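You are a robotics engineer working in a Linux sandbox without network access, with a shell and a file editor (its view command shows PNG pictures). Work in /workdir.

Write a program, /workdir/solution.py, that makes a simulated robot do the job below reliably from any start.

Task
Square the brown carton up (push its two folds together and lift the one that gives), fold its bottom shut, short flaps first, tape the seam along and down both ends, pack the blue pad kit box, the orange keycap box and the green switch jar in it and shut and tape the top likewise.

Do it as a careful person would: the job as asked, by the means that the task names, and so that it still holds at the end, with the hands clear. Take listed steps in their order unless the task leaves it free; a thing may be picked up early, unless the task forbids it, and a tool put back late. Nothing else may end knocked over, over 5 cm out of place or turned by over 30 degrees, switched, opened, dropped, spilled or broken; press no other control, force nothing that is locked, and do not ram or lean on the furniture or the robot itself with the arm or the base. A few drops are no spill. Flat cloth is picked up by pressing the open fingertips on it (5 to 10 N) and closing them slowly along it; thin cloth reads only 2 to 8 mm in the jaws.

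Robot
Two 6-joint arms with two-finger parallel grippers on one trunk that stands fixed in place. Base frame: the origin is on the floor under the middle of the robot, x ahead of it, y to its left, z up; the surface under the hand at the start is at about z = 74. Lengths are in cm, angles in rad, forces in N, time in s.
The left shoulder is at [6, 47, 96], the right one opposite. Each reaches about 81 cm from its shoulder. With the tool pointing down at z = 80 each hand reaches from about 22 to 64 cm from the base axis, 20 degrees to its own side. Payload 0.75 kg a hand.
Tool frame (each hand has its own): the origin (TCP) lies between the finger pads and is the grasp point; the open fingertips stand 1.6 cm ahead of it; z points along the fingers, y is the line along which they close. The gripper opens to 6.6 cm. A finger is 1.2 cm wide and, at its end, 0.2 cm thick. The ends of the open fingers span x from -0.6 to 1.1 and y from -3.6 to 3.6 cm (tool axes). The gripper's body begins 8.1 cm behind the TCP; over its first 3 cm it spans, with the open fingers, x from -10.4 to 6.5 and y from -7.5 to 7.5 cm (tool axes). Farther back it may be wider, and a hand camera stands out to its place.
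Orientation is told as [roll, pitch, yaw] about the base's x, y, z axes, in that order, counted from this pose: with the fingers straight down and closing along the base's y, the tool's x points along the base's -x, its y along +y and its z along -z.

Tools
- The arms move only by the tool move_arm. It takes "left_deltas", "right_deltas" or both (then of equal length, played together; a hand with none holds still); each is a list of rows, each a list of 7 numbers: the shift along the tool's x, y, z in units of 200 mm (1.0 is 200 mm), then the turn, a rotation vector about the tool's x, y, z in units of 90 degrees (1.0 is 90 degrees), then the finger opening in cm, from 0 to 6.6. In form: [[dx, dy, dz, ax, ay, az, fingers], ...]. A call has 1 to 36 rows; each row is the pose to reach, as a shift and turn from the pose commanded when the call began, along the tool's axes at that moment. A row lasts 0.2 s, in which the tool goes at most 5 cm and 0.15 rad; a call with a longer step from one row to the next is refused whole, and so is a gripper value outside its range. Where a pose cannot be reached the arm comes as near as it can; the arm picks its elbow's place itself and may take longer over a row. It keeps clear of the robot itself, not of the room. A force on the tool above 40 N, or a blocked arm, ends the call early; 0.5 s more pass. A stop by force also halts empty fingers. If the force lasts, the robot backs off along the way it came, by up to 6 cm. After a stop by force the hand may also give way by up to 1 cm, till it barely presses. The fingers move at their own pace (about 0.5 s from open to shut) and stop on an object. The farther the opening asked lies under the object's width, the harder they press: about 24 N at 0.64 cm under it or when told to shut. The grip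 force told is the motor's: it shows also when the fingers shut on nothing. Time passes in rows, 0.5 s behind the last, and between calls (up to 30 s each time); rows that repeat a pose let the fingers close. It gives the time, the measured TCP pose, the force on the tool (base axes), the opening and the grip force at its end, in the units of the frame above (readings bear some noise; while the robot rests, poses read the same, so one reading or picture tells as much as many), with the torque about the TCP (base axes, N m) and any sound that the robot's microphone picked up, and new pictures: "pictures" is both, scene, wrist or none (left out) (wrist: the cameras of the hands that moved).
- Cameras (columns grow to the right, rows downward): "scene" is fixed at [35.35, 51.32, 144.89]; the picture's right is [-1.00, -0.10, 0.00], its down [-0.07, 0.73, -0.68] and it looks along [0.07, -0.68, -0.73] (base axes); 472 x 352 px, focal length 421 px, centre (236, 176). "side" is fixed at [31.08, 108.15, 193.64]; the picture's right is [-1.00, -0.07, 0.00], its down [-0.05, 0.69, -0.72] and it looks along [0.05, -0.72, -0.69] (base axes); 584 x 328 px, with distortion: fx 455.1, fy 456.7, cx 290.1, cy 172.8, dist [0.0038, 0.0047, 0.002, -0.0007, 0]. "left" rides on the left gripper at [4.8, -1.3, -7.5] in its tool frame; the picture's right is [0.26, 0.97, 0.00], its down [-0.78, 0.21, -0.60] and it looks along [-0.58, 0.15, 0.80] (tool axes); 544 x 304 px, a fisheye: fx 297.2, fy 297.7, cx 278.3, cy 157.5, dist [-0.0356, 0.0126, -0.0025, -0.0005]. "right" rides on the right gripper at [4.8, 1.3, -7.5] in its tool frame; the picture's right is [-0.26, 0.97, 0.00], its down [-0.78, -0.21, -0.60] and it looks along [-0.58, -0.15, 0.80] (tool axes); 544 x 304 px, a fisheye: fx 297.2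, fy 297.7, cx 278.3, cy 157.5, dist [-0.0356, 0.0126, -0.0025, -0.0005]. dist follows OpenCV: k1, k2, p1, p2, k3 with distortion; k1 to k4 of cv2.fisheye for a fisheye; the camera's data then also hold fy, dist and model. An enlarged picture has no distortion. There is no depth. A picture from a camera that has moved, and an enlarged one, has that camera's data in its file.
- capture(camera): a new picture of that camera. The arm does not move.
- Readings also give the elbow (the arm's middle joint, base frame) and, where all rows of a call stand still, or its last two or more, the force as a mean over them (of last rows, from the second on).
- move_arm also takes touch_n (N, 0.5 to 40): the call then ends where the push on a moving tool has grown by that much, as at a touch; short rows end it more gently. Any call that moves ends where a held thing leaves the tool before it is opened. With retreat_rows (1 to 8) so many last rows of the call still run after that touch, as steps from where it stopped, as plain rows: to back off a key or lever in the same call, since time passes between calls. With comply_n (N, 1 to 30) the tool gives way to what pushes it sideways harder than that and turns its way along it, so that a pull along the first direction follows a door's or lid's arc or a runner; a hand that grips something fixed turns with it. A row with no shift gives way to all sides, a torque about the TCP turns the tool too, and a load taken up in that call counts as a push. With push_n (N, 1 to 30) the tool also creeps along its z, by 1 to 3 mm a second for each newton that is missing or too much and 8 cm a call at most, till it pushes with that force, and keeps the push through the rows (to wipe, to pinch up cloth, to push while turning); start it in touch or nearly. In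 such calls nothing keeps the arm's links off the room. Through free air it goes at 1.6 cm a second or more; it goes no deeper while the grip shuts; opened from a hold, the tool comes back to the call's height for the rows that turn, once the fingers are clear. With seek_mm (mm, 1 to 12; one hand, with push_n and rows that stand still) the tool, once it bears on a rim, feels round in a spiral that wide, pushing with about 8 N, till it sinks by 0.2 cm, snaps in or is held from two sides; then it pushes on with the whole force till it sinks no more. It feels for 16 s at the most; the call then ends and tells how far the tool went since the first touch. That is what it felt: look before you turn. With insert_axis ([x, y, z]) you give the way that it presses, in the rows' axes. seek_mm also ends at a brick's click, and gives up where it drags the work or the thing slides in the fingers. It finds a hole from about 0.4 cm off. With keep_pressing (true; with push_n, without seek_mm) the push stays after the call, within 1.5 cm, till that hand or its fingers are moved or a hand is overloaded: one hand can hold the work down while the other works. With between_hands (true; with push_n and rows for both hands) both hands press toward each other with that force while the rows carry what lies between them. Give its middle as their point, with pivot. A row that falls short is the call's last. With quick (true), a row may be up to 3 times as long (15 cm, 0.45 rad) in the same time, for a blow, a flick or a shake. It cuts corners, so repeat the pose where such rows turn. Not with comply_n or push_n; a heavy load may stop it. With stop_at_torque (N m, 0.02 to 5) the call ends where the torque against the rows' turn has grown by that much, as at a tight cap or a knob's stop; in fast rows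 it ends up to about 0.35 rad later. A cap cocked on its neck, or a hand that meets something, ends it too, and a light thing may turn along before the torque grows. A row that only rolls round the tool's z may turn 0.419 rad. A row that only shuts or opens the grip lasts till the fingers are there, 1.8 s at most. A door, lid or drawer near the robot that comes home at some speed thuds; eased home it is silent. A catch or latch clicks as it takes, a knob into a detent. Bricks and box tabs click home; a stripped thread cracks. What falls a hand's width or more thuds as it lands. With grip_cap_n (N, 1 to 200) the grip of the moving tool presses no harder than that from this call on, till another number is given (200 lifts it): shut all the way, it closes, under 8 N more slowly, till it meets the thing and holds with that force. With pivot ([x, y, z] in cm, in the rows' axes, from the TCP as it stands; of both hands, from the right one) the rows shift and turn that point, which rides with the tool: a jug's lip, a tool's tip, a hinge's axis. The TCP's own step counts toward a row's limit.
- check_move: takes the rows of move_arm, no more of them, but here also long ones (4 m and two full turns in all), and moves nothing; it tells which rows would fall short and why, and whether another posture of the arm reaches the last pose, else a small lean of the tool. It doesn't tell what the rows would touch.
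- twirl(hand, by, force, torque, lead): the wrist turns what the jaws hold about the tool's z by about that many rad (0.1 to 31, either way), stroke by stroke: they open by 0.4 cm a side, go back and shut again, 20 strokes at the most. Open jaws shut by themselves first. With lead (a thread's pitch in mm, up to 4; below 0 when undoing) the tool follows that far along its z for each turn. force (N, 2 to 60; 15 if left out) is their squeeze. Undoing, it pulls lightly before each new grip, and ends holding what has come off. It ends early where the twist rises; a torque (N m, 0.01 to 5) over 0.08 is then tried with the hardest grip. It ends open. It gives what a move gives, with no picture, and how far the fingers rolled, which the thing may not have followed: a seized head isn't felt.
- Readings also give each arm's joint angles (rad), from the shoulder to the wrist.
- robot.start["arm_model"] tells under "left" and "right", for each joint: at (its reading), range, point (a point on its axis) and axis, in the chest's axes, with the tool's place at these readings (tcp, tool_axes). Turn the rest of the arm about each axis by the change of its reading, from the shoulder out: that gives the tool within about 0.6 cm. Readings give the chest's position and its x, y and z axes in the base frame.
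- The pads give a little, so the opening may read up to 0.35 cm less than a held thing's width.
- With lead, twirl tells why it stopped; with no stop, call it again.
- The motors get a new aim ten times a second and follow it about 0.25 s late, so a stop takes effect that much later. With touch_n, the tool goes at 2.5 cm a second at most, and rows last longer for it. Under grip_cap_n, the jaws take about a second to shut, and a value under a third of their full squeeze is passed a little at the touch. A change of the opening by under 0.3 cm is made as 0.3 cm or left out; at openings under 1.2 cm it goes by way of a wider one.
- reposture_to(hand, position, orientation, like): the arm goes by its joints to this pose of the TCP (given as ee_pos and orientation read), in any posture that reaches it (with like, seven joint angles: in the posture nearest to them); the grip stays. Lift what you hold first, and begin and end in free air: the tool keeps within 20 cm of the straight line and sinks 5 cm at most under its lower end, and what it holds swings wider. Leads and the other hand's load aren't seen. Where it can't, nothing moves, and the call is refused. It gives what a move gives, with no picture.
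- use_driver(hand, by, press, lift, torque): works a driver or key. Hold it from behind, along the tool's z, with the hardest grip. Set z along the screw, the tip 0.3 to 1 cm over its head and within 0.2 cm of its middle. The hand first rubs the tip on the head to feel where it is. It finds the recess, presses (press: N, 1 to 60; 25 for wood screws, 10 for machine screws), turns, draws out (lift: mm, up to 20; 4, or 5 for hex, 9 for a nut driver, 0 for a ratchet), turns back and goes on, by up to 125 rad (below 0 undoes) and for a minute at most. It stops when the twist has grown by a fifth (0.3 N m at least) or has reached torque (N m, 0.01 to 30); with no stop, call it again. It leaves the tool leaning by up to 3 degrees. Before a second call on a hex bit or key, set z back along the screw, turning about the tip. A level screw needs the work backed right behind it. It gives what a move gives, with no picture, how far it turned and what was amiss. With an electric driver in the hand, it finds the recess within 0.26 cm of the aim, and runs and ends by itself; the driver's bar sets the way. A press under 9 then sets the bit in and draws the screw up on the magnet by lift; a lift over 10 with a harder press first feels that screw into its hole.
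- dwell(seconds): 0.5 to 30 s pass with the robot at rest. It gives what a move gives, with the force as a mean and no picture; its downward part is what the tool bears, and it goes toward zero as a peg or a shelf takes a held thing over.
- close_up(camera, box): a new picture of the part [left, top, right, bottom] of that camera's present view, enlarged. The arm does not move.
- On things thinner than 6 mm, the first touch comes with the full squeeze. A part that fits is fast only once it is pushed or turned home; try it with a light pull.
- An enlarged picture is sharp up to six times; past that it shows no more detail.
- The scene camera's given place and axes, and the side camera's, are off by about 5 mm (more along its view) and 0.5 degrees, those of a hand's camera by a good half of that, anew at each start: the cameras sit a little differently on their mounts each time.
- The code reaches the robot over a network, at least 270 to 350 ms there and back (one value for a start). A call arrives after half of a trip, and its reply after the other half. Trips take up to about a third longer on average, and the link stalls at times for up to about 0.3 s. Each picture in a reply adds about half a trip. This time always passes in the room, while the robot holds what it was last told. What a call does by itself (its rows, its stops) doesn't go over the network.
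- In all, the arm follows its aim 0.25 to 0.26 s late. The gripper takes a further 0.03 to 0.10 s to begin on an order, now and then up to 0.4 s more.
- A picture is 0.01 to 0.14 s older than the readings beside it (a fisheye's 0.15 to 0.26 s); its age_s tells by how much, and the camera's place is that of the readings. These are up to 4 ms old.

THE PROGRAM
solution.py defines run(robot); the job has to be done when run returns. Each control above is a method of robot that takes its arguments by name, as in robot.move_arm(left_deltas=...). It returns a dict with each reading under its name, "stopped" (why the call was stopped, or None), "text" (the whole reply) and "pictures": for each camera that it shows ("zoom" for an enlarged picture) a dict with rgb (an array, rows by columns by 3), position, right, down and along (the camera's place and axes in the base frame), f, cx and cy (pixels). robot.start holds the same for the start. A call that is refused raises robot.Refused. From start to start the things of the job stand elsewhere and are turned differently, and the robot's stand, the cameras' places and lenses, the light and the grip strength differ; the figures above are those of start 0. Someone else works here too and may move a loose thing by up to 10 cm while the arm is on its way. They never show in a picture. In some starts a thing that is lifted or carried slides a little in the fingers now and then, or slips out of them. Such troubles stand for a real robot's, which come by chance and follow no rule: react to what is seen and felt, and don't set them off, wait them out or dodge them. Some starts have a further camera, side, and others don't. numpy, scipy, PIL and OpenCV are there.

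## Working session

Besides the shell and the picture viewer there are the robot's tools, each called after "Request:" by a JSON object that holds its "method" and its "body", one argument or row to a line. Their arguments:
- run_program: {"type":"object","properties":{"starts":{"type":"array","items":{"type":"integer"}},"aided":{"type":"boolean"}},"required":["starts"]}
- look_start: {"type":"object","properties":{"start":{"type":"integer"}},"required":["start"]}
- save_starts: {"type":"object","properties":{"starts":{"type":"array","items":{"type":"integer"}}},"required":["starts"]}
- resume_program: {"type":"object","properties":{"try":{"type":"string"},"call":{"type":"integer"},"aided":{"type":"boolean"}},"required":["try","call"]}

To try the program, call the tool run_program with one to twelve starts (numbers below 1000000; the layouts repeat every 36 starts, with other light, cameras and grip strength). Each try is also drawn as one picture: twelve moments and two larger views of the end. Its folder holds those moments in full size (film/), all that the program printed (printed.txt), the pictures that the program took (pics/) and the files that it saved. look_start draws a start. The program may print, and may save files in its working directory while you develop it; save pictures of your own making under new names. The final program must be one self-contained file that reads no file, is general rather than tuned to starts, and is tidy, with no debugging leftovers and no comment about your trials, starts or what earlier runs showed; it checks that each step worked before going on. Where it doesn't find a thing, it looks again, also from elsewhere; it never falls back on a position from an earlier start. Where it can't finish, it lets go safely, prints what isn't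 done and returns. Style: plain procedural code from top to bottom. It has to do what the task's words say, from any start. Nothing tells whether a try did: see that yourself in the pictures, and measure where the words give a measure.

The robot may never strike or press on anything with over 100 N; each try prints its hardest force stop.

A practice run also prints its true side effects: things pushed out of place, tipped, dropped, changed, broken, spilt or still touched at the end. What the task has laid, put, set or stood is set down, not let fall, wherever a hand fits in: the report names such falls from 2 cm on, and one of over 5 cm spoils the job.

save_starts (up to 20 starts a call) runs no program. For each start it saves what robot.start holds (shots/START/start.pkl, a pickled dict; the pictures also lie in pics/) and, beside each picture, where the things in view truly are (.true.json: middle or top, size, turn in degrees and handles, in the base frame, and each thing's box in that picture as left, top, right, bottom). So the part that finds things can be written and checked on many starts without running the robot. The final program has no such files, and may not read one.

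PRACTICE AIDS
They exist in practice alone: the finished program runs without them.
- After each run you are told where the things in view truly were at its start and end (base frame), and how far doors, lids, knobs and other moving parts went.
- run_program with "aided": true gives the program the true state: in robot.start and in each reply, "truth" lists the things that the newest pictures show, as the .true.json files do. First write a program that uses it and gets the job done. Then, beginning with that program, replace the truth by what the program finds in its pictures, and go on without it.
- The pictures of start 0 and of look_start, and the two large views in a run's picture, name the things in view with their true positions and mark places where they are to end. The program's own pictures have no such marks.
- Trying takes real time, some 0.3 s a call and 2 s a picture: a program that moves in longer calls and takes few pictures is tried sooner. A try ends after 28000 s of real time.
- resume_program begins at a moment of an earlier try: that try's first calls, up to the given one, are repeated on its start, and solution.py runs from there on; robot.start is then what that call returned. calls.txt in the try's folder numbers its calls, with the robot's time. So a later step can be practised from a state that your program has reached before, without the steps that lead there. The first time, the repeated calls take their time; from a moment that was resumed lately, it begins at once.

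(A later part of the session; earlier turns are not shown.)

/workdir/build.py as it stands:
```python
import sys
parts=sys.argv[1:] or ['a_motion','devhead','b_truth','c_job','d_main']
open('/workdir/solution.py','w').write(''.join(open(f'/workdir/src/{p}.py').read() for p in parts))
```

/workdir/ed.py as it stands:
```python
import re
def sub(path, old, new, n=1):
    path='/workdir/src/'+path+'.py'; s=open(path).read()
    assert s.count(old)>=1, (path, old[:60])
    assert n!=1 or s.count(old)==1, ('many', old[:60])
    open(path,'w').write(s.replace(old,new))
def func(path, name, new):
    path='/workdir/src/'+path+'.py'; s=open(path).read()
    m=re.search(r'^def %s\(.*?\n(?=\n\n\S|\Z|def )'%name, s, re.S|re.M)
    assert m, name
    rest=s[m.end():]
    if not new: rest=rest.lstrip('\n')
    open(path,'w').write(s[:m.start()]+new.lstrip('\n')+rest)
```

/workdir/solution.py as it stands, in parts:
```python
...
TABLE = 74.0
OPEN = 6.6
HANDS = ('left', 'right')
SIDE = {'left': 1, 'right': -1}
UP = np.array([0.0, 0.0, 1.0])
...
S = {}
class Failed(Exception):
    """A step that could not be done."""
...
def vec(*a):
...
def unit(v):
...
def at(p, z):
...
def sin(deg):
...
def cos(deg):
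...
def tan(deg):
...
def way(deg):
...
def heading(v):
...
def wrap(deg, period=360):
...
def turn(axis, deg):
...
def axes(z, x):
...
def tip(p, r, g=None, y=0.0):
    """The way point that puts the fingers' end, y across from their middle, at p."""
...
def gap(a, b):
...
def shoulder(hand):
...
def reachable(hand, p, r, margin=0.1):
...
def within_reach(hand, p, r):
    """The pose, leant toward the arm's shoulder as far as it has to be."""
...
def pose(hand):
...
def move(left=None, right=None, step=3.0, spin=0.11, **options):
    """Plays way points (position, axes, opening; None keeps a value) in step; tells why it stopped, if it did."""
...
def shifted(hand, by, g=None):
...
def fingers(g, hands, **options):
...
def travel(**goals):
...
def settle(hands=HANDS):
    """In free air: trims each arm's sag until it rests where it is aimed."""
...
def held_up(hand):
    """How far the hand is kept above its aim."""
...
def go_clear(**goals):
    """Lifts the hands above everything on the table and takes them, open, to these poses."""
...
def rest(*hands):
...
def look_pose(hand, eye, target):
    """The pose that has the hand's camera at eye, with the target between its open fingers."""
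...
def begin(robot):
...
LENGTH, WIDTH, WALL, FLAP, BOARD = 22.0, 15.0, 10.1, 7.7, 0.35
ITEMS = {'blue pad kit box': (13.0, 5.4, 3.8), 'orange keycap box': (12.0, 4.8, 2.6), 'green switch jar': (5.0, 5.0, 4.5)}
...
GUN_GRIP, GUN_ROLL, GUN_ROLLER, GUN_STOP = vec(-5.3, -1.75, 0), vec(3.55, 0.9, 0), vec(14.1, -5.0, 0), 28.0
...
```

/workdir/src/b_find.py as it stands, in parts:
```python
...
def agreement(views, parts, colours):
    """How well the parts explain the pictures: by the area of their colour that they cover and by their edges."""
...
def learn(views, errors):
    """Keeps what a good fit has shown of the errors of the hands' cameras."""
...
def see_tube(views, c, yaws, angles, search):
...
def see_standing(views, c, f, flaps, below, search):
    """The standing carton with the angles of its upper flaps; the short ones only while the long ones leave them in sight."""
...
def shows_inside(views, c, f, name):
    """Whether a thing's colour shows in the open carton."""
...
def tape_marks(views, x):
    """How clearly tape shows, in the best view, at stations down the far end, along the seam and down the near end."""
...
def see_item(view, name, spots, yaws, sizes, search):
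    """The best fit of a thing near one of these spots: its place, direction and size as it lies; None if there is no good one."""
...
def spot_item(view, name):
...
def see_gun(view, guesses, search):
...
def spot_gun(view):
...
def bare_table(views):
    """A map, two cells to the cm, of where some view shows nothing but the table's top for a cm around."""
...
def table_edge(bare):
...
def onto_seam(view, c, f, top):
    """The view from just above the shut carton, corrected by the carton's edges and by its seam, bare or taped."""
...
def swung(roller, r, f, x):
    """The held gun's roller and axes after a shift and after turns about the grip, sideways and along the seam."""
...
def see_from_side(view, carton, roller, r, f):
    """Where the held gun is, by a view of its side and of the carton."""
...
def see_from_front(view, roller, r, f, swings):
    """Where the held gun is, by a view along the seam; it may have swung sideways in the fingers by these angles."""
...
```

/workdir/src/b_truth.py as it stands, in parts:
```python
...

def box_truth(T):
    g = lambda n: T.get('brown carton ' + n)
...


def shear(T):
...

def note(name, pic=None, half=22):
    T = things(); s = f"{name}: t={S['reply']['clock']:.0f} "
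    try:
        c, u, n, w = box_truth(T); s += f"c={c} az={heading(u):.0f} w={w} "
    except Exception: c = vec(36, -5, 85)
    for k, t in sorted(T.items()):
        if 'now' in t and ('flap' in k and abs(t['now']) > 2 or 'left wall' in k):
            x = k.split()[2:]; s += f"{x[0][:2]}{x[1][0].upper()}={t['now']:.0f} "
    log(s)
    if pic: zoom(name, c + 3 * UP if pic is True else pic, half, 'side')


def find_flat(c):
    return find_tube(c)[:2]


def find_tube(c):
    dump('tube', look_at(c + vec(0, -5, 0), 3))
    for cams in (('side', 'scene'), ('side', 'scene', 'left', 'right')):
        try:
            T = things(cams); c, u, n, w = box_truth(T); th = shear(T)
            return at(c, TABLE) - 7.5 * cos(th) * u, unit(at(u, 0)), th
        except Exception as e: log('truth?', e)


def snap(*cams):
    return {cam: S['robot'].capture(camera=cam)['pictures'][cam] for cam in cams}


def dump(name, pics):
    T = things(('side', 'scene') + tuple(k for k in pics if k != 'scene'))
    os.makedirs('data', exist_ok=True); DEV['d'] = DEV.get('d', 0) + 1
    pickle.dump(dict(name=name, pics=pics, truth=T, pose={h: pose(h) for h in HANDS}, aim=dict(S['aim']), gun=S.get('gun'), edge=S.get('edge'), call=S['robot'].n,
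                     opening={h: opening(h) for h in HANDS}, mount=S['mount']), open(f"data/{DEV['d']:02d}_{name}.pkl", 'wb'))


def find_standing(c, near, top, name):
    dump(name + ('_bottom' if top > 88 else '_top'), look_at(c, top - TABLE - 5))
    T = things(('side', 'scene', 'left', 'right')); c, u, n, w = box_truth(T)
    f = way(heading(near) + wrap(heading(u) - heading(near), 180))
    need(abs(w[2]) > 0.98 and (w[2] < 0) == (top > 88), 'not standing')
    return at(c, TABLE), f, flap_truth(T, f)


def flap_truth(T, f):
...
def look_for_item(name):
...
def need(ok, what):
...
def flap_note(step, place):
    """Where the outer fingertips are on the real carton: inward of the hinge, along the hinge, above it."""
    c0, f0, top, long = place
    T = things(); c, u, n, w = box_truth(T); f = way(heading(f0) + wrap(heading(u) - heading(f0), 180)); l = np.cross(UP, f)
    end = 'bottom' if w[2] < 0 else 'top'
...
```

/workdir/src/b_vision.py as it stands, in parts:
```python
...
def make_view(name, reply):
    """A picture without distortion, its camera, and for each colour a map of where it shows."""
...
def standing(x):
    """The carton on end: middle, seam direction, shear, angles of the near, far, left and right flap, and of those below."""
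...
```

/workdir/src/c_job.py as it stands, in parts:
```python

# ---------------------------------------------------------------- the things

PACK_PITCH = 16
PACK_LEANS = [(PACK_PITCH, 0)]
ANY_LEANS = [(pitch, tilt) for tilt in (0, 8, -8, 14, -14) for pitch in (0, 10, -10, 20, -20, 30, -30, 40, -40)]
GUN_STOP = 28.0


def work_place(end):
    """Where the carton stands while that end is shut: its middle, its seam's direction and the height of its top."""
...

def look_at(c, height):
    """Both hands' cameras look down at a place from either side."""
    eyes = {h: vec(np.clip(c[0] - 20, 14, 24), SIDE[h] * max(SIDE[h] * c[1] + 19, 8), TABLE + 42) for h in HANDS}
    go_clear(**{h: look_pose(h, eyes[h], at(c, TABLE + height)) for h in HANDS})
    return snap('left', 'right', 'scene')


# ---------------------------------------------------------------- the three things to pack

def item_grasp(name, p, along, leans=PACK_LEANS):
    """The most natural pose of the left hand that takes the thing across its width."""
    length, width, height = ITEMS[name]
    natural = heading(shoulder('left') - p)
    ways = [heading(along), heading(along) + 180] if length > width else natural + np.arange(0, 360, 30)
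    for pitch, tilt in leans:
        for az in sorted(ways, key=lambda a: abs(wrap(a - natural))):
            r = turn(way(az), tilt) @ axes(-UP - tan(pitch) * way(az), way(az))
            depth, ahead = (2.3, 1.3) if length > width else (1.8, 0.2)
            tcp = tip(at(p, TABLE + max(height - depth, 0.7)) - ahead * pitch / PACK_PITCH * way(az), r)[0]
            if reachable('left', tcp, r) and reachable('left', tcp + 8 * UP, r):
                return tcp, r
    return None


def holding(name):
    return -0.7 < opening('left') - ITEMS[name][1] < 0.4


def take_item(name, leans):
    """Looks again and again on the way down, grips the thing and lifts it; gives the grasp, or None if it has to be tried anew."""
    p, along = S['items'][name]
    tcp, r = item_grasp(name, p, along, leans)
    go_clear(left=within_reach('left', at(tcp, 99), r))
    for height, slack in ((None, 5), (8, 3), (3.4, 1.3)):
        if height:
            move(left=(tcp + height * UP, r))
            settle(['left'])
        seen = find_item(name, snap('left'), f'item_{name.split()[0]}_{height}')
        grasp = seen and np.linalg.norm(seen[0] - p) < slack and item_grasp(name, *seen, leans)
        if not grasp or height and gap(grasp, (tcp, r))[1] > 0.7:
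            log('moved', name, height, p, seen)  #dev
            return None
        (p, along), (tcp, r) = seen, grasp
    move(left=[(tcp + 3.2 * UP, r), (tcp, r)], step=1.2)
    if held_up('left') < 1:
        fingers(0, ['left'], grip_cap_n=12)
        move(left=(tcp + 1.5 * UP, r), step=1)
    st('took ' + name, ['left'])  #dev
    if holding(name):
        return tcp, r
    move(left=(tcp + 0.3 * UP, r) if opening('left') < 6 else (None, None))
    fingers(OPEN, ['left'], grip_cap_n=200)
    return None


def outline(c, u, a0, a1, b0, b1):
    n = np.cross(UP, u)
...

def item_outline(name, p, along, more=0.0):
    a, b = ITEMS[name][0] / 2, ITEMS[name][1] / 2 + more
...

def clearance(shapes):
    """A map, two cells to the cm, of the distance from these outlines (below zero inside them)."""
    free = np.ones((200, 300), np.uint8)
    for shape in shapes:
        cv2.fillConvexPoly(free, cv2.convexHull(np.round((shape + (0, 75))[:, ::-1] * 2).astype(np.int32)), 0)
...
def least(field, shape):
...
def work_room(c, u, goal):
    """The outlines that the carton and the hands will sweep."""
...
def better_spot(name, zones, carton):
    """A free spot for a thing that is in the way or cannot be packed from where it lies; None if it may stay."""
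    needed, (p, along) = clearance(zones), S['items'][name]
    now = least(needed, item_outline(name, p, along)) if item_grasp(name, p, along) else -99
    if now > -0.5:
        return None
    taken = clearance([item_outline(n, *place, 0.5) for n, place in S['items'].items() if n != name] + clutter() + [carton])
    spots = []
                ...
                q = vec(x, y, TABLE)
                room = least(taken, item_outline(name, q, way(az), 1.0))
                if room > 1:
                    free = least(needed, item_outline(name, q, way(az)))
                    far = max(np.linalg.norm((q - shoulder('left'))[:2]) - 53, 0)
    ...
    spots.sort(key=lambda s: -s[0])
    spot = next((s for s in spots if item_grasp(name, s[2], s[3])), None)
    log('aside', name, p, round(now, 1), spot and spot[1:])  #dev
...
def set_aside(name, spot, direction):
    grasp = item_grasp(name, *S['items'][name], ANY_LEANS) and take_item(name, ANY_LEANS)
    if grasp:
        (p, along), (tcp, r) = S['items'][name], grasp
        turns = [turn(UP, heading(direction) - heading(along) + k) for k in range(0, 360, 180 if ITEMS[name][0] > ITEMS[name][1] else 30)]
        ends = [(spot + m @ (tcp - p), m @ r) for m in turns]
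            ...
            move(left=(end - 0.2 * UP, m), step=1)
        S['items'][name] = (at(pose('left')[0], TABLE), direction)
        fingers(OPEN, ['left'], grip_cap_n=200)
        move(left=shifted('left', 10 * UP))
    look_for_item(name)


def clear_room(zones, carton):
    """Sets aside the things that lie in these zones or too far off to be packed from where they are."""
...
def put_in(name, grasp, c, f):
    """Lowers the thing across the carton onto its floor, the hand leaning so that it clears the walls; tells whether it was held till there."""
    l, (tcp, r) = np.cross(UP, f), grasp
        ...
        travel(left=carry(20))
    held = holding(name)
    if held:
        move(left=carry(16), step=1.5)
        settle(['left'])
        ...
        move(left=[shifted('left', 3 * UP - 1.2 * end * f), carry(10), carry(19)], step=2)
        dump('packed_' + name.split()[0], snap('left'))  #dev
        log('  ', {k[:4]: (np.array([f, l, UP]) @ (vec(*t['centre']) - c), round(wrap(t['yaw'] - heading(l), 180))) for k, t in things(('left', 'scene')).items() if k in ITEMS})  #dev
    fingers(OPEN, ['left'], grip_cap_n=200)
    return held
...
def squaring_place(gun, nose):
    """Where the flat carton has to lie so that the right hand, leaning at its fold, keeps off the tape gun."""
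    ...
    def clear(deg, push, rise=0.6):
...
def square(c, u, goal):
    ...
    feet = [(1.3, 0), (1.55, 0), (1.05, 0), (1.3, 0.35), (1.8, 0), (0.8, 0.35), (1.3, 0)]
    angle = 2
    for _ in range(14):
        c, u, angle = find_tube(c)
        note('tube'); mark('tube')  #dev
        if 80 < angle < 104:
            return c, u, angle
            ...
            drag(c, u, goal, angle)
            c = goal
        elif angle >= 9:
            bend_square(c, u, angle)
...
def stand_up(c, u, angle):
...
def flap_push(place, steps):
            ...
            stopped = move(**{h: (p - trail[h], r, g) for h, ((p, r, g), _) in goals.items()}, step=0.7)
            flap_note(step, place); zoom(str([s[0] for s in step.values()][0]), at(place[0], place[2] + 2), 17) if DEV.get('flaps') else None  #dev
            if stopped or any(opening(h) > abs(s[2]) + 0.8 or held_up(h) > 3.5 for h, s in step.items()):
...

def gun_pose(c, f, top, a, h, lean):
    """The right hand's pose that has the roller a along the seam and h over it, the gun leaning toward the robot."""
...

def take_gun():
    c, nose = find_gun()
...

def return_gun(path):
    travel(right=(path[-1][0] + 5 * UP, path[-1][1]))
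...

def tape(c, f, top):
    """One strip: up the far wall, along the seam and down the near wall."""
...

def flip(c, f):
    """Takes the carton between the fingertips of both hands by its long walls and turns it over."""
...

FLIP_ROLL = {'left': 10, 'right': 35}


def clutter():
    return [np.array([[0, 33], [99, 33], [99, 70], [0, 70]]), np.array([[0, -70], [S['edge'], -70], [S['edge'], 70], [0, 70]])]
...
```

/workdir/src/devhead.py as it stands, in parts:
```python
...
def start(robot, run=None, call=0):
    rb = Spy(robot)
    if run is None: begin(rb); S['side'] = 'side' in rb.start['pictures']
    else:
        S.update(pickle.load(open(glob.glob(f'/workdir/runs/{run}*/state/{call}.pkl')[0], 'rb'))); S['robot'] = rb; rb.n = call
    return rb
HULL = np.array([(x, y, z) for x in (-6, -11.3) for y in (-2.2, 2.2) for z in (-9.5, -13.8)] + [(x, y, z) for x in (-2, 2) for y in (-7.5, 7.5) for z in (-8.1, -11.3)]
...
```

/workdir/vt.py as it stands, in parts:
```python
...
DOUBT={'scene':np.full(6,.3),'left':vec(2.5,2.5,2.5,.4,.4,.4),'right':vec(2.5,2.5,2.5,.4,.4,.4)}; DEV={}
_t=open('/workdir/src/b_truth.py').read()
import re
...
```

```bash
cd /workdir && python3 - <<'E'
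import sys; sys.path.insert(0,'/workdir')
from ed import *
C='c_job'
sub(C,"# ---------------------------------------------------------------- the things\n","# ---------------------------------------------------------------- looking round\n")
func(C,'look_at','''
def look_at(c, height):
    """Both hands' cameras look down at a place from either side."""
    eyes = {h: vec(np.clip(c[0] - 20, 14, 24), SIDE[h] * max(SIDE[h] * c[1] + 19, 8), TABLE + 39.5 + 0.8 * height) for h in HANDS}
    go_clear(**{h: look_pose(h, eyes[h], at(c, TABLE + height)) for h in HANDS})
    return look('left', 'right', 'scene')


def find_tube(c, u=None):
    """The lying carton: its front wall's middle, its direction and the angle at its left fold; and the views of it."""
    for shift in vec((0, -5, 0), (5, -9, 0), (-3, 2, 0)):
        views = look_at(c + shift, 3)
        yaws, search = (range(-130, -49, 8), 22) if u is None else (heading(u) + np.arange(-16, 17, 8), 8)
        x, share, errors = see_tube(views, c, yaws, (2, 15, 30, 45, 65, 90, 110), search)
        told_tube(x, share)  #dev
        if share > 0.5:
            learn(views, errors)
            break
        u = None
    need(share > 0.3, 'the lying carton is not found')
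    return at(x, TABLE), way(x[2]), x[3], views


def find_standing(c, f, top, *states):
    """The standing carton, its flaps being about as in one of these states: its place, direction and flap angles; and the views of it."""
    for shift, search in ((0, 6), (3, 12), (-3, 12)):
        views = look_at(c + shift * f, top - TABLE - 5)
        fits = [see_standing(views, c, f, flaps, 0 if top > TABLE + WALL + FLAP else 90, search) for flaps in states]
        x, share, errors = max(fits, key=lambda found: agreement(list(map(corrected, views, found[2])), standing(found[0]), BROWN))
        told_standing(x, share)  #dev
        if share > 0.45:
            learn(views, errors)
            return at(x, TABLE), way(x[2]), x[4:8], list(map(corrected, views, errors))
    raise Failed('the carton does not stand as it should')


def find_item(name, views=()):
    """Looks for a thing in these views, then where it last lay, then all over the table."""
    seen = next(filter(None, (spot_item(view, name) for view in views)), None)
    last = [S['items'][name][0]] if name in S['items'] else []
    for p in last + [vec(x, y, TABLE) for x, y in ((38, 18), (54, 16), (42, 34), (54, 0), (32, 6))]:
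        if not seen:
            go_clear(left=look_pose('left', vec(np.clip(p[0] - 16, 18, 36), max(p[1], 10) + 8, TABLE + 36), p))
            seen = spot_item(*look('left'), name)
    need(seen, f'the {name} is not found')
    told_item(name, seen)  #dev
    S['items'][name] = seen


def find_gun(views=()):
    """Looks for the tape gun in these views, then where it last lay, then all over the table's right side."""
    seen = next(filter(None, map(spot_gun, views)), None)
    last = [S['home'][0]] if 'home' in S else []
    for p in last + [vec(x, y, TABLE) for x, y in ((44, -52), (56, -44), (40, -34))]:
        if not seen:
            go_clear(right=look_pose('right', vec(p[0] - 16, p[1] + 3, TABLE + 36), p))
            seen = spot_gun(*look('right'))
    need(seen, 'the tape gun is not found')
    told_gun(seen)  #dev
    return seen


def survey():
    """Finds the carton, the things to pack, the tape gun and the free part of the table."""
    c, u, angle, views = find_tube(vec(41, -9, TABLE))
    views = views[:2]
    for eyes in ({'left': ((21, 27, 120), (42, 10)), 'right': ((24, -40, 118), (46, -46))},
                 {'left': ((24, 36, 120), (44, 28)), 'right': ((22, -18, 118), (33, -18))}):
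        go_clear(**{h: look_pose(h, vec(*eye), at(target, TABLE)) for h, (eye, target) in eyes.items()})
        views += look(*HANDS)
    for name in ITEMS:
        find_item(name, views[2::2])
    S['home'] = find_gun(views[3:4])
    bare = bare_table(views)
    S['edge'] = table_edge(bare)
    log('edge', S['edge'], EDGES[int(os.getcwd().split('start')[-1]) % 36])  #dev
    S['free'] = bare | (clearance([item_outline(*item) for item in S['items'].values()] + [outline(c, u, -11, 26, -13, 13)]) < 3.5)
    S['free'][:int(2 * S['edge'])] = 0
    return c, u
''')
func(C,'item_grasp','''
def hover(tcp, r, height):
    """Above a grasp, and so far back that the hand's camera keeps the thing in view."""
    return tcp + height / r[2, 2] * r[:, 2] + 0.35 * (height - 3.4) * unit(at(r[:, 0], 0)), r


def item_grasp(p, along, size, leans=PACK_LEANS):
    """The most natural pose of the left hand that takes the thing across its width."""
    length, width, height = size
    natural = heading(shoulder('left') - p)
    ways = [heading(along), heading(along) + 180] if length > width else natural + np.arange(0, 360, 30)
    for pitch, tilt in leans:
        for az in sorted(ways, key=lambda a: abs(wrap(a - natural))):
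            r = turn(way(az), tilt) @ axes(-UP - tan(pitch) * way(az), way(az))
            depth, ahead = (2.3, 1.3) if length > width else (1.8, 0.2)
            tcp = tip(at(p, TABLE + max(height - depth, 0.7)) - ahead * pitch / PACK_PITCH * way(az), r)[0]
            if reachable('left', tcp, r) and reachable('left', tcp + 8 * UP, r):
                return tcp, r
    return None
''')
func(C,'holding','''
def holding(name):
    return -0.7 < opening('left') - S['items'][name][2][1] < 0.4
''')
func(C,'take_item','''
def take_item(name, leans):
    """Looks again and again on the way down, grips the thing and lifts it; gives the grasp, or None if it has to be tried anew."""
    p, along, size = S['items'][name]
    tcp, r = item_grasp(p, along, size, leans)
    go_clear(left=within_reach('left', at(hover(tcp, r, 8)[0], 99), r))
    for height, slack in ((8, 3), (3.4, 1.3)):
        move(left=within_reach('left', *hover(tcp, r, height)))
        settle(['left'])
        seen = see_item(*look('left'), name, [p], [heading(along)], [size], 3)
        told_item(name, seen)  #dev
        grasp = seen and np.linalg.norm(seen[0] - p) < slack and item_grasp(*seen, leans)
        if not grasp or gap(grasp, (tcp, r))[1] > 0.7:
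            log('moved', name, height, p, seen)  #dev
            move(left=within_reach('left', *hover(tcp, r, 10)))
            return None
        S['items'][name], (p, along, _), (tcp, r) = seen, seen, grasp
    move(left=[hover(tcp, r, 3.2), (tcp, r)], step=1.2)
    if held_up('left') < 1:
        fingers(0, ['left'], grip_cap_n=12)
        move(left=(tcp + 1.5 * UP, r), step=1)
    st('took ' + name, ['left'])  #dev
    if holding(name):
        return tcp, r
    move(left=(tcp + 0.3 * UP, r) if opening('left') < 6 else (None, None))
    fingers(OPEN, ['left'], grip_cap_n=200)
    return None
''')
func(C,'item_outline','''
def item_outline(p, along, size, more=0.0):
    a, b = size[0] / 2, size[1] / 2 + more
    return outline(p, along, -a, a, -b, b)
''')
sub(C,'''def clearance(shapes):
    """A map, two cells to the cm, of the distance from these outlines (below zero inside them)."""
    free = np.ones((200, 300), np.uint8)
''','''def clearance(shapes, free=1):
    """A map, two cells to the cm, of the distance from these outlines (below zero inside them) and from what is not free."""
    free = np.ones((200, 300), np.uint8) * free
''')
sub(C,'''    needed, (p, along) = clearance(zones), S['items'][name]
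    now = least(needed, item_outline(name, p, along)) if item_grasp(name, p, along) else -99
''','''    needed, (p, along, size) = clearance(zones), S['items'][name]
    now = least(needed, item_outline(p, along, size)) if item_grasp(p, along, size) else -99
''')
sub(C,"""[item_outline(n, *place, 0.5) for n, place in S['items'].items() if n != name] + clutter() + [carton])""","""[item_outline(*item, 0.5) for other, item in S['items'].items() if other != name] + [carton], S['free'])""")
sub(C,"room = least(taken, item_outline(name, q, way(az), 1.0))","room = least(taken, item_outline(q, way(az), size, 1.0))")
sub(C,"free = least(needed, item_outline(name, q, way(az)))","free = least(needed, item_outline(q, way(az), size))")
sub(C,"if item_grasp(name, s[2], s[3])), None)","if item_grasp(s[2], s[3], size)), None)")
sub(C,"grasp = item_grasp(name, *S['items'][name], ANY_LEANS) and take_item(name, ANY_LEANS)","grasp = item_grasp(*S['items'][name], ANY_LEANS) and take_item(name, ANY_LEANS)")
sub(C,"(p, along), (tcp, r) = S['items'][name], grasp\n        turns","(p, along, size), (tcp, r) = S['items'][name], grasp\n        turns")
sub(C,"180 if ITEMS[name][0] > ITEMS[name][1] else 30","180 if size[0] > size[1] else 30")
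sub(C,"S['items'][name] = (at(pose('left')[0], TABLE), direction)","S['items'][name] = (at(pose('left')[0], TABLE), direction, size)")
sub(C,"    look_for_item(name)\n\n\ndef clear_room","    find_item(name)\n\n\ndef clear_room")
sub(C,"    length, width, height = ITEMS[name]\n    end = {","    width = S['items'][name][2][1]\n    end = {")
sub(C,"        dump('packed_' + name.split()[0], snap('left'))  #dev\n","")
sub(C,"""        log('  ', {k[:4]: (np.array([f, l, UP]) @ (vec(*t['centre']) - c), round(wrap(t['yaw'] - heading(l), 180))) for k, t in things(('left', 'scene')).items() if k in ITEMS})  #dev\n""","")
sub(C,'''the hand leaning so that it clears the walls; tells whether it was held till there."""''','''the hand leaning so that it clears the walls."""''')
sub(C,'''    held = holding(name)
    if held:
''','''    if holding(name):
''')
sub(C,'''    fingers(OPEN, ['left'], grip_cap_n=200)
    return held
''','''    fingers(OPEN, ['left'], grip_cap_n=200)
''')
func(C,'pack','''
def pack(c, f, top):
    """Packs the things one by one, until each shows inside the carton; gives the carton's place and flap angles."""
    for _ in range(14):
        c, f, flaps, views = find_standing(c, f, top, SPREAD)
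        S['items'] = {name: item for name, item in S['items'].items() if not shows_inside(views, c, f, name)}
        told_packed(c, f); mark('pack')  #dev
        if not S['items']:
            return c, f, flaps
        name = next(iter(S['items']))
        find_item(name)
        spot = better_spot(name, [outline(c, f, -17, 17, -17, 16)], outline(c, f, -12, 12, -12, 12))
        if spot:
            set_aside(name, *spot)
        grasp = item_grasp(*S['items'][name]) and take_item(name, PACK_LEANS)
        if grasp:
            put_in(name, grasp, c, f)
    raise Failed(f'the {name} is not packed')
''')
sub(C,"GUN_STOP = 28.0\n","GUN_STOP, GUN_SWING = 28.0, -8.0\nUPRIGHT, SPREAD, CREASED, SHUT = np.array([(0, 0, 0, 0), (0, 0, -30, -30), (90, 90, 50, 50), (90, 90, 90, 90)])\n")
sub(C,'''    angle = 2
    for _ in range(14):
        c, u, angle = find_tube(c)
        note('tube'); mark('tube')  #dev
''','''    for _ in range(14):
        c, u, angle, _ = find_tube(c, u)
        mark('tube')  #dev
''')
sub(C,"            c = goal\n        elif angle >= 9","            c, u = goal, way(-90)\n        elif angle >= 9")
# ---- gun
func(C,'gun_pose','''
def gun_pose(c, f, top, a, h, lean, across=0.0):
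    """The right hand's pose that has the roller a along the seam and h over it, the gun leaning toward the robot."""
    l = np.cross(UP, f)
    roller, gun = S['gun']
    r = turn(l, -lean) @ np.column_stack([-UP, f, -l]) @ gun.T
    return at(c, top + h) + a * f + across * l - r @ roller, r


def holding_gun():
    return 1.6 < opening('right') < 2.8 and S['grip']['right'] == 0
''')
func(C,'take_gun','''
def reach_for_gun(c, nose):
    """Comes down over the gun's handle, looking at it on the way; gives the path that lifts it, or None if it no longer lies there."""
    path = gun_path(c, nose)
    travel(right=(path[0][0] + 14 * UP, path[0][1], OPEN))
    for height in (10, 4):
        move(right=(path[0][0] + height * UP, path[0][1]))
        settle(['right'])
        seen = see_gun(*look('right'), [np.r_[c[:2], heading(nose)]], 3)
        told_gun(seen)  #dev
        if not seen or np.linalg.norm(seen[0] - c) > 2.8:
            return None
        across = np.cross(UP, nose)
        shift = (seen[0] - c + GUN_GRIP[0] * (seen[1] - nose)) @ across * across
        c, path = c + shift, [(p + shift, r) for p, r in path]
    return path


def take_gun():
    """Lifts the gun in a loose grip, so that it swings nose down, and then holds it tight."""
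    for _ in range(4):
        c, nose = find_gun()
        if np.linalg.norm(c - S['home'][0]) > 4:
            S['home'] = ((c + S['home'][0]) / 2, S['home'][1])
        path = reach_for_gun(c, nose)
        if path and not move(right=(*path[0], 5), step=1.5):
            fingers(0, ['right'], grip_cap_n=10)
            if holding_gun():
                move(right=path[1:], step=1.5)
            fingers(0 if holding_gun() else 5, ['right'], grip_cap_n=200)
            st('gun up', ['right'])  #dev
            if holding_gun():
                gun = axes(vec(cos(GUN_STOP), 0, -sin(GUN_STOP)), vec(sin(GUN_STOP), 0, cos(GUN_STOP))).T
                S['gun'] = (gun @ (GUN_ROLLER - GUN_GRIP + 0.5 * way(0)), gun)
                S['gun'] = tuple(turn(vec(0, 1, 0), SWING_SIGN * GUN_SWING) @ part for part in S['gun'])
                return
    raise Failed('the tape gun is not picked up')
''')
func(C,'return_gun','''
def return_gun():
    c, nose = S['home']
    path = gun_path(c - 1.2 * nose, nose)
    travel(right=(path[-1][0] + 5 * UP, path[-1][1]))
    move(right=path[-1])
    fingers(0, ['right'], grip_cap_n=10)
    move(right=path[-2::-1], step=1.2)
    fingers(5, ['right'], grip_cap_n=200)
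    move(right=shifted('right', 9 * UP))
    told_gun(S['home'])  #dev


def sight_side(c, f, top):
    """The left camera sees the held gun and the carton from the side: that tells where the roller is. Tells whether it did."""
    go_clear(left=look_pose('left', at(c, top + 14) + 2 * f + 32 * np.cross(UP, f), at(c, top + 3) + 10 * f))
    carton = standing(np.r_[c[:2], heading(f), 90, S['flaps'], 0 if top > TABLE + WALL + FLAP else 90])
    for _ in range(3):
        settle(['right'])
        (p, r), (roller, gun) = pose('right'), S['gun']
        (seen, seen_axes), share = see_from_side(*look('left'), carton, p + r @ roller, r @ gun, f)
        told_held('side', seen, seen_axes, share, c, f, top)  #dev
        S['gun'] = (r.T @ (seen - p), r.T @ seen_axes)
        roll((c, f, top), [(15, 1.5, 18)], 1)
        if share > 0.55:
            return True
    return False


def sight_front(c, f, top, widest, bias=(0, 0)):
    """The left camera sees the held gun along the seam: that tells how far it is off the seam and tilted."""
    l, (p, r), (roller, gun) = np.cross(UP, f), pose('right'), S['gun']
    view = onto_seam(*look('left'), c, f, top)
    (seen, seen_axes), share = see_from_front(view, p + r @ roller, r @ gun, f, np.arange(-widest, widest + 1.0))
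    told_held('front', seen, seen_axes, share, c, f, top)  #dev
    r, tilt = S['aim']['right'][1], np.degrees(np.arcsin(seen_axes[2, 2])) - bias[1]
    S['gun'] = (roller + r.T @ l * ((seen - c) @ l - bias[0]), r.T @ turn(f, -tilt) @ r @ gun)
''')
s=open('src/c_job.py').read()
a=s.index("def tape(c, f, top):"); b=s.index("def flip(c, f):")
s=s[:a]+'''def tape(c, f, top, across):
    """One strip: up the far wall, along the seam and down the near wall."""
    l, place = np.cross(UP, f), (c, f, top)
    p, r = gun_pose(*place, 15.5, 2.5, 18)
    move(right=shifted('right', 5 * UP))
    travel(right=(at(p - 26 * l - 3 * f, 106), r))
    move(right=[(p - 14 * l, r), (p, r)])
    if holding_gun() and sight_side(*place):
        hold_seam(*place)
        st('hold', ['left']); note('hold'); mark('hold')  #dev
        for widest in (6, 3):
            settle(['right'])
            sight_front(*place, widest)
            roll(place, [(15, 1.5, 18)], 1)
        gun_note('hover', c, f, top); mark('hover')  #dev
        run_strip(c + across * l, f, top, c)
    p, r = gun_pose(*place, (pose('right')[0] - c) @ f + 5, 7, 10)
    move(right=[(p, r), (p - 6 * l, r), (at(p - 26 * l + 6 * f, 108), r)])


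def run_strip(c, f, top, middle):
    l, place = np.cross(UP, f), (c, f, top)
    roll(place, [(15, -7.5, 12)], 2)
    roll(place, [(13, -7.5, 12), (8.8, -7.5, 12, 1.1)], 0.6)
    gun_note('wall', c, f, top)  #dev
    for h in (1.9, 3.2, 4.5):
        roll(place, [(8.8, -1, 12, 1.1)] * (h < 2) + [(10, h - 1.2, 12, 0.5), (10.3, h, 12), (9.9, h - 0.4, 12), (9.9, -0.8, 12), (8.5, -1.0, 10)], 0.25)
        if held_up('right') > 1:
            break
    gun_note('on', c, f, top)  #dev
    sight_front(middle, f, top, 4, (0.3, -2))
    roll(place, [(8.3, -1.0, 10), (2.5, -1.0, 10)], 0.5)
    gun_note('mid', c, f, top); mark('mid')  #dev
    side = axes(tan(10) * f - l - UP, -f)
    spot = at(middle, top) + 2 * f + 6 * l
    move(left=[shifted('left', 3.5 * UP), tip(spot - 8 * f + 2 * l + 4 * UP, side), tip(spot + l + 3 * UP, side, 0),
               tip(spot + UP, side), tip(spot - 1.1 * UP + 0.4 * l, side)], step=1.5)
    roll(place, [(-10, -1.0, 10)], 0.5)
    gun_note('end', c, f, top)  #dev
    roll(place, [(-12.2, -1.0, 12), (-13.8, -0.8, 16)], 0.25)
    gun_note('over', c, f, top)  #dev
    roll(place, [(-12, -0.8, 22), (-9.2, -0.6, 24)], 0.3)
    gun_note('first', c, f, top)  #dev
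    roll(place, [(-9.2, -1.2, 24), (-14.5, -0.6, 25)], 0.4)
    roll(place, [(-14.5, 0.5, 35), (-14.5, 0.5, 60), (-14, -1, 60)], 0.7)
    gun_note('tilt', c, f, top)  #dev
    roll(place, [(-11, -1, 60), (-8.6, -0.6, 60)], 0.25)
    gun_note('near0', c, f, top)  #dev
    roll(place, [(-8.6, -6.5, 60)], 0.25)
    gun_note('near', c, f, top)  #dev
    roll(place, [(-15, -5.5, 58), (-15.5, 0, 45), (-11, 6, 25), (-6, 6, 10)], 1)
    move(left=[shifted('left', -4 * side[:, 2]), shifted('left', 5 * l + 8 * UP)], step=1)
    mark('taped')  #dev


def untaped(c, f, top, views):
    """Looks at both ends of the carton too, and names the stretches that lack tape."""
    l, x = np.cross(UP, f), np.r_[c[:2], heading(f), 90, SHUT, 0 if top > TABLE + WALL + FLAP else 90]
    go_clear(left=look_pose('left', at(c, top + 12) - 22 * f + 17 * l, at(c, top - 2) - 10 * f),
             right=look_pose('right', at(c, top + 13) + 19 * f - 19 * l, at(c, top - 2) + 10 * f))
    close = look(*HANDS)
    x, share, errors = fit(close, standing, BROWN, x, vec(0, 0, 0, 2, 0, 0, 0, 0, 0), 3)
    marks = tape_marks(views[:2] + list(map(corrected, close, errors)), x)
    log('   marks', round(share, 2), ' | '.join(' '.join('%d' % (100 * v) for v in m) for m in marks))  #dev
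    return [name for name, mark in zip(('far end', 'seam', 'near end'), marks) if mark.min() < 0.1]


def tape_end(end, c, f, top, flaps):
    """Tapes the shut end, again as long as a stretch has not stuck; gives the carton's place."""
    for across in (0, 0.4, -0.4, 0):
        S['flaps'] = flaps
        rest('left')
        take_gun()
        tape(c, f, top, across)
        if holding_gun():
            return_gun()
        c, f, flaps, views = find_standing(c, f, top, SHUT, CREASED)
        missing = untaped(c, f, top, views) if min(flaps[2:]) > 80 else ['seam']
        note('closed', True, 14); log('missing', missing); mark('closed')  #dev
        if not missing:
            break
    need(min(flaps[2:]) > 80, f'the {end} is not taped')
    S['flaws'] += [f"the {end}'s {name} is not wholly taped" for name in missing]
    return c, f


# ---------------------------------------------------------------- shutting an end, turning the carton over

def stand_ready(end):
    """Finds the open carton and sees that it stands on its work place."""
    goal, g, top = work_place(end)
    c, f = goal, g
    for last in (False, False, True):
        c, f, *_ = find_standing(c, f, top, UPRIGHT)
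        log('ready?', c - goal, round(heading(f) - heading(g)))  #dev
        if last or np.linalg.norm(c - goal) < 1.6 and abs(wrap(heading(f) - heading(g))) < 6:
            return c, f, top
        shift_carton(c, f, top, goal, g)
        c, f = goal, g


def shut_end(end, c, f, top, flaps):
    """Folds the upper flaps, short ones first; gives the carton's place and flap angles."""
    packed = end == 'top'
    most, least_rest = ({'left': 133, 'right': 149}, vec(70, 80)) if packed else (both(155), vec(83, 83))
    for _ in range(3):
        fold_shorts(c, f, top, min(flaps[:2]), most)
        c, f, flaps, _ = find_standing(c, f, top, np.r_[85, 85, flaps[2:]])
        mark('shorts')  #dev
        if all(flaps[:2] > least_rest):
            break
    need(min(flaps[:2]) > 65, f'the short {end} flaps are not folded')
    for _ in range(4):
        if max(flaps[2:]) > 36:
            fold_last_long(c, f, top, HANDS[np.argmin(flaps[2:])], min(flaps[2:]))
        elif packed or min(flaps[:2]) < 80:
            fold_longs_in_turn(c, f, top)
        else:
            fold_longs(c, f, top)
        c, f, flaps, _ = find_standing(c, f, top, np.r_[np.minimum(flaps[:2], 89), 50, 50])
        mark('longs')  #dev
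        if min(flaps[2:]) > 36:
            break
    need(min(flaps[2:]) > 33, f'the long {end} flaps are not folded')
    return c, f, top, flaps


'''+s[b:]
s=s[:s.index("def clutter():")].rstrip()+'\n'
s=s.replace("\n\nFLIP_ROLL = {'left': 10, 'right': 35}\n","").replace("GUN_STOP, GUN_SWING = 28.0, -8.0\n","GUN_STOP, GUN_SWING, SWING_SIGN = 28.0, -8.0, 1\nFLIP_ROLL = {'left': 10, 'right': 35}\n")
open('src/c_job.py','w').write(s)
E
cat > src/d_main.py <<'E'


# ---------------------------------------------------------------- the job

def job():
    c, u = survey()
    goal = squaring_place(*S['home'])
    rest('right')
    clear_room(work_room(c, u, goal), outline(c, u, -11, 26, -13, 13))
    mark('cleared')  #dev
    c, u, angle = square(c, u, goal)
    rest('left')
    stand_up(c, u, angle)
    mark('standing')  #dev
    flip(*tape_end('bottom', *shut_end('bottom', *stand_ready('bottom'), UPRIGHT)))
    mark('flipped')  #dev
    c, f, top = stand_ready('top')
    spread_longs(c, f, top)
    mark('spread')  #dev
    c, f, flaps = pack(c, f, top)
    tape_end('top', *shut_end('top', c, f, top, flaps))


def let_go():
    """Lays down what a hand still holds and takes both hands clear."""
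    if 'gun' in S and holding_gun():
        return_gun()
    rest(*HANDS)


def run(robot):
    robot = start(robot)  #dev
    #final begin(robot)
    try:
        job()
    except (Failed, robot.Refused) as trouble:
        S['flaws'].append(f'{trouble}, and the steps after that are not done')
    except Exception:  #dev
        import traceback; log('CRASH', traceback.format_exc()[-900:])  #dev
    let_go()
    log('END', S['flaws'])  #dev
    print('Not done: ' + '; '.join(S['flaws']) if S['flaws'] else 'The carton is packed, shut and taped.')
E
python3 - <<'E'
s=open('/workdir/src/b_truth.py').read()
import re
keep=lambda n: re.search(r'def %s\(.*?\n(\n\n|\Z)'%n,s,re.S).group(0).rstrip()+'\n\n\n'
out='''

# ---------------------------------------------------------------- truth logging (dev)
EDGES = [23,28,18,18,28,18,28,18,18,23,23,19,23,23,28,23,23,23,28,33,19,18,23,26,18,28,18,23,23,18,28,18,18,18,23,23]
def soft(f):
    def g(*a, **k):
        try: return f(*a, **k)
        except Exception as e:
            if S.get('aided'): log('  truth?', f.__name__, repr(e)[:60])
    return g


def things(cams=('side', 'scene')):
    T = {}
    for cam in cams if S.get('aided') else ():
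        if cam == 'side' and not S.get('side', 1): continue
        T.update({t['name']: t for t in S['robot'].capture(camera=cam).get('truth') or []})
    S.setdefault('T', {}).update(T)
    return T


'''+keep('box_truth')+keep('shear')+keep('flap_truth')+'@soft\n'+keep('flap_note').replace("    c0, f0, top, long = place\n","    if not S.get('aided'): return log('  ', [round(v[0]) for v in step.values()], *[pose(h)[0] - S['aim'][h][0] for h in step], [opening(h) for h in step])\n    c0, f0, top, long = place\n")+'''def note(name, pic=None, half=22):
    T = things(); s = f"{name}: t={S['reply']['clock']:.0f} "
    try:
        c, u, n, w = box_truth(T); s += f"c={c} az={heading(u):.0f} w={w} "
    except Exception: c = vec(36, -5, 85)
    for k, t in sorted(T.items()):
        if 'now' in t and ('flap' in k and abs(t['now']) > 2 or 'left wall' in k):
            x = k.split()[2:]; s += f"{x[0][:2]}{x[1][0].upper()}={t['now']:.0f} "
    if T: log(s)
    if pic: zoom(name, c + 3 * UP if pic is True else pic, half, 'side')


def look(*cams):
    import sys
    R = [S['robot'].capture(camera=cam) for cam in cams]; pics = {cam: r['pictures'][cam] for cam, r in zip(cams, R)}
    T = DEV['T'] = {t['name']: t for r in R for t in r.get('truth') or []} | things()
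    fr = sys._getframe(1); name = fr.f_code.co_name
    if name == 'look_at': name = fr.f_back.f_code.co_name
    os.makedirs('data', exist_ok=True); DEV['d'] = DEV.get('d', 0) + 1
    pickle.dump(dict(name=name, pics=pics, truth=T, pose={h: pose(h) for h in HANDS}, aim=dict(S['aim']), gun=S.get('gun'), edge=S.get('edge'), call=S['robot'].n,
                     opening={h: opening(h) for h in HANDS}, mount=S['mount'], S={k: S.get(k) for k in ('white', 'error', 'doubt', 'items', 'home', 'flaps')},
                     args={k: v for k, v in (fr.f_back if name.startswith('find_') and fr.f_code.co_name == 'look_at' else fr).f_locals.items() if isinstance(v, (np.ndarray, float, int, str, tuple)) and np.size(k) and len(repr(v)) < 600}),
                open(f"data/{DEV['d']:02d}_{name}.pkl", 'wb'))
    return [make_view(name, S['reply'] | {'pictures': pics}) for name in cams]


@soft
def told_tube(x, share):
    log(f"  #{DEV['d']} tube {x} share {share:.2f}")
    T = DEV['T']; c, u, n, w = box_truth(T); th = shear(T)
    log('       err', x - np.r_[(c - 7.5 * cos(th) * u)[:2], heading(u), th], 'w', w)


@soft
def told_standing(x, share):
    log(f"  #{DEV['d']} standing {x[:8]} share {share:.2f}")
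    T = DEV['T']; c, u, n, w = box_truth(T); S['T'].update(T); f = way(x[2] + wrap(heading(u) - x[2], 180))
    log('       err', x[:8] - np.r_[c[:2], heading(f), shear(T) if w[2] > 0 else 180 - shear(T), flap_truth(T, f)], 'w', w)


@soft
def told_item(name, seen):
    t = DEV['T'].get(name)
    log(f"  #{DEV['d']} {name[:5]}", seen and (seen[0][:2], round(heading(seen[1])), seen[2][1]), *(['err', (seen[0] - t['centre'])[:2], round(wrap(heading(seen[1]) - t['yaw'], 180)) * (name[0] != 'g')] if t and seen else [t and t['centre']]))


@soft
def told_gun(seen):
    t = (things(('right', 'side')) or DEV['T']).get('red tape gun')
    log(f"  #{DEV['d']} gun", seen and (seen[0][:2], round(heading(seen[1]))), *(['err', (seen[0] - t['centre'])[:2], round(wrap(heading(seen[1]) - t['yaw']))] if t and seen else [t and t['centre']]))


@soft
def told_packed(c, f):
    l = np.cross(UP, f)
    log('   left', [k[:4] for k in S['items']], {k[:4]: (np.array([f, l, UP]) @ (vec(*t['centre']) - c), round(wrap(t['yaw'] - heading(l), 180))) for k, t in DEV['T'].items() if k in ITEMS})


def gun_truth(top):
    T = things(); g = T['red tape gun']; c, u, n, w = box_truth(T); f = way(-14 + wrap(heading(u) + 14, 180)); l = np.cross(UP, f)
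    F = np.column_stack([f, l, UP]); gc = F.T @ (vec(*g['centre']) - at(c, top)); d = F.T @ (vec(*g['handles'][0]) - vec(*g['centre']))
    le = np.degrees(np.arctan2(-d[0], d[2])) - 10.6; side = np.degrees(np.arcsin(d[1] / 9.35))
    R = turn((1, 0, 0), -side) @ turn((0, 1, 0), -le) @ np.array([[0, 1, 0], [0, 0, -1], [-1, 0, 0.]])
    return np.r_[gc + R @ GUN_ROLLER, side, le]


@soft
def told_held(name, q, m, share, c, f, top):
    F = np.array([f, np.cross(UP, f), UP]); est = np.r_[F @ (q - at(c, top)), np.degrees(np.arcsin(m[2, 2])), np.degrees(np.arcsin(m[:, 0] @ f))]
    log(f"  #{DEV['d']} {name} {est} share {share:.2f}", *(['err', est - gun_truth(top)] if S.get('aided') else []))


@soft
def gun_note(name, c, f, top):
    e = np.array([f, np.cross(UP, f), UP]) @ (pose('right')[0] - S['aim']['right'][0])
    log(f"  {name} e={e} F={np.round(S['reply']['right_ft_force'])}", *(['roller', gun_truth(top)] if S.get('aided') else []))
'''
open('/workdir/src/b_truth.py','w').write(out)
E
sed -i "s/if run is None: begin(rb); S\['side'\] = 'side' in rb.start\['pictures'\]/if run is None: begin(rb); S['side'] = 'side' in rb.start['pictures']; S['T'] = {}/; s/^    return rb$/    S['aided'] = 'truth' in rb.start\n    return rb/" src/devhead.py
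sed -i "s/\['a_motion','devhead','b_truth','c_job','d_main'\]/['a_motion','b_vision','b_find','devhead','b_truth','c_job','d_main']/" build.py
python3 build.py && python3 - <<'E'
import sys; sys.path.insert(0,'/workdir')
from solution import *
# check sign of the swing: nominal grip vs. swung(-8)
f=way(-14); l=np.cross(UP,f); c=vec(35,-6,74)
gun = axes(vec(cos(GUN_STOP), 0, -sin(GUN_STOP)), vec(sin(GUN_STOP), 0, cos(GUN_STOP))).T
S['gun']=(gun@(GUN_ROLLER-GUN_GRIP),gun); p,r=gun_pose(c,f,92,15.5,2.5,18)
print(np.round(r.T@f,2), np.round(r.T@l,2))
q,m=swung(p+r@S['gun'][0],r@gun,f,vec(0,0,-.5,-8,0)); print(r.T@(q-p),'\n',np.round(r.T@m,2).tolist())
for sg in (1,-1):
    G=tuple(turn(vec(0,1,0),sg*-8)@x for x in (gun@(GUN_ROLLER-GUN_GRIP+.5*way(0)),gun)); print(sg,G[0],np.round(G[1],2).tolist())
E
```

```text
[ 0.1 -0.9  0.3] [-0.9  0.   0.5]
[11.6  3.3 16.1] 
 [[0.58, -0.04, 0.81], [-0.0, -1.0, -0.04], [0.81, 0.02, -0.58]]
1 [ 6.8  3.2 18.7] [[0.34, 0.0, 0.94], [0.0, -1.0, 0.0], [0.94, 0.0, -0.34]]
-1 [11.7  3.2 16.1] [[0.59, 0.0, 0.81], [0.0, -1.0, 0.0], [0.81, 0.0, -0.59]]
```

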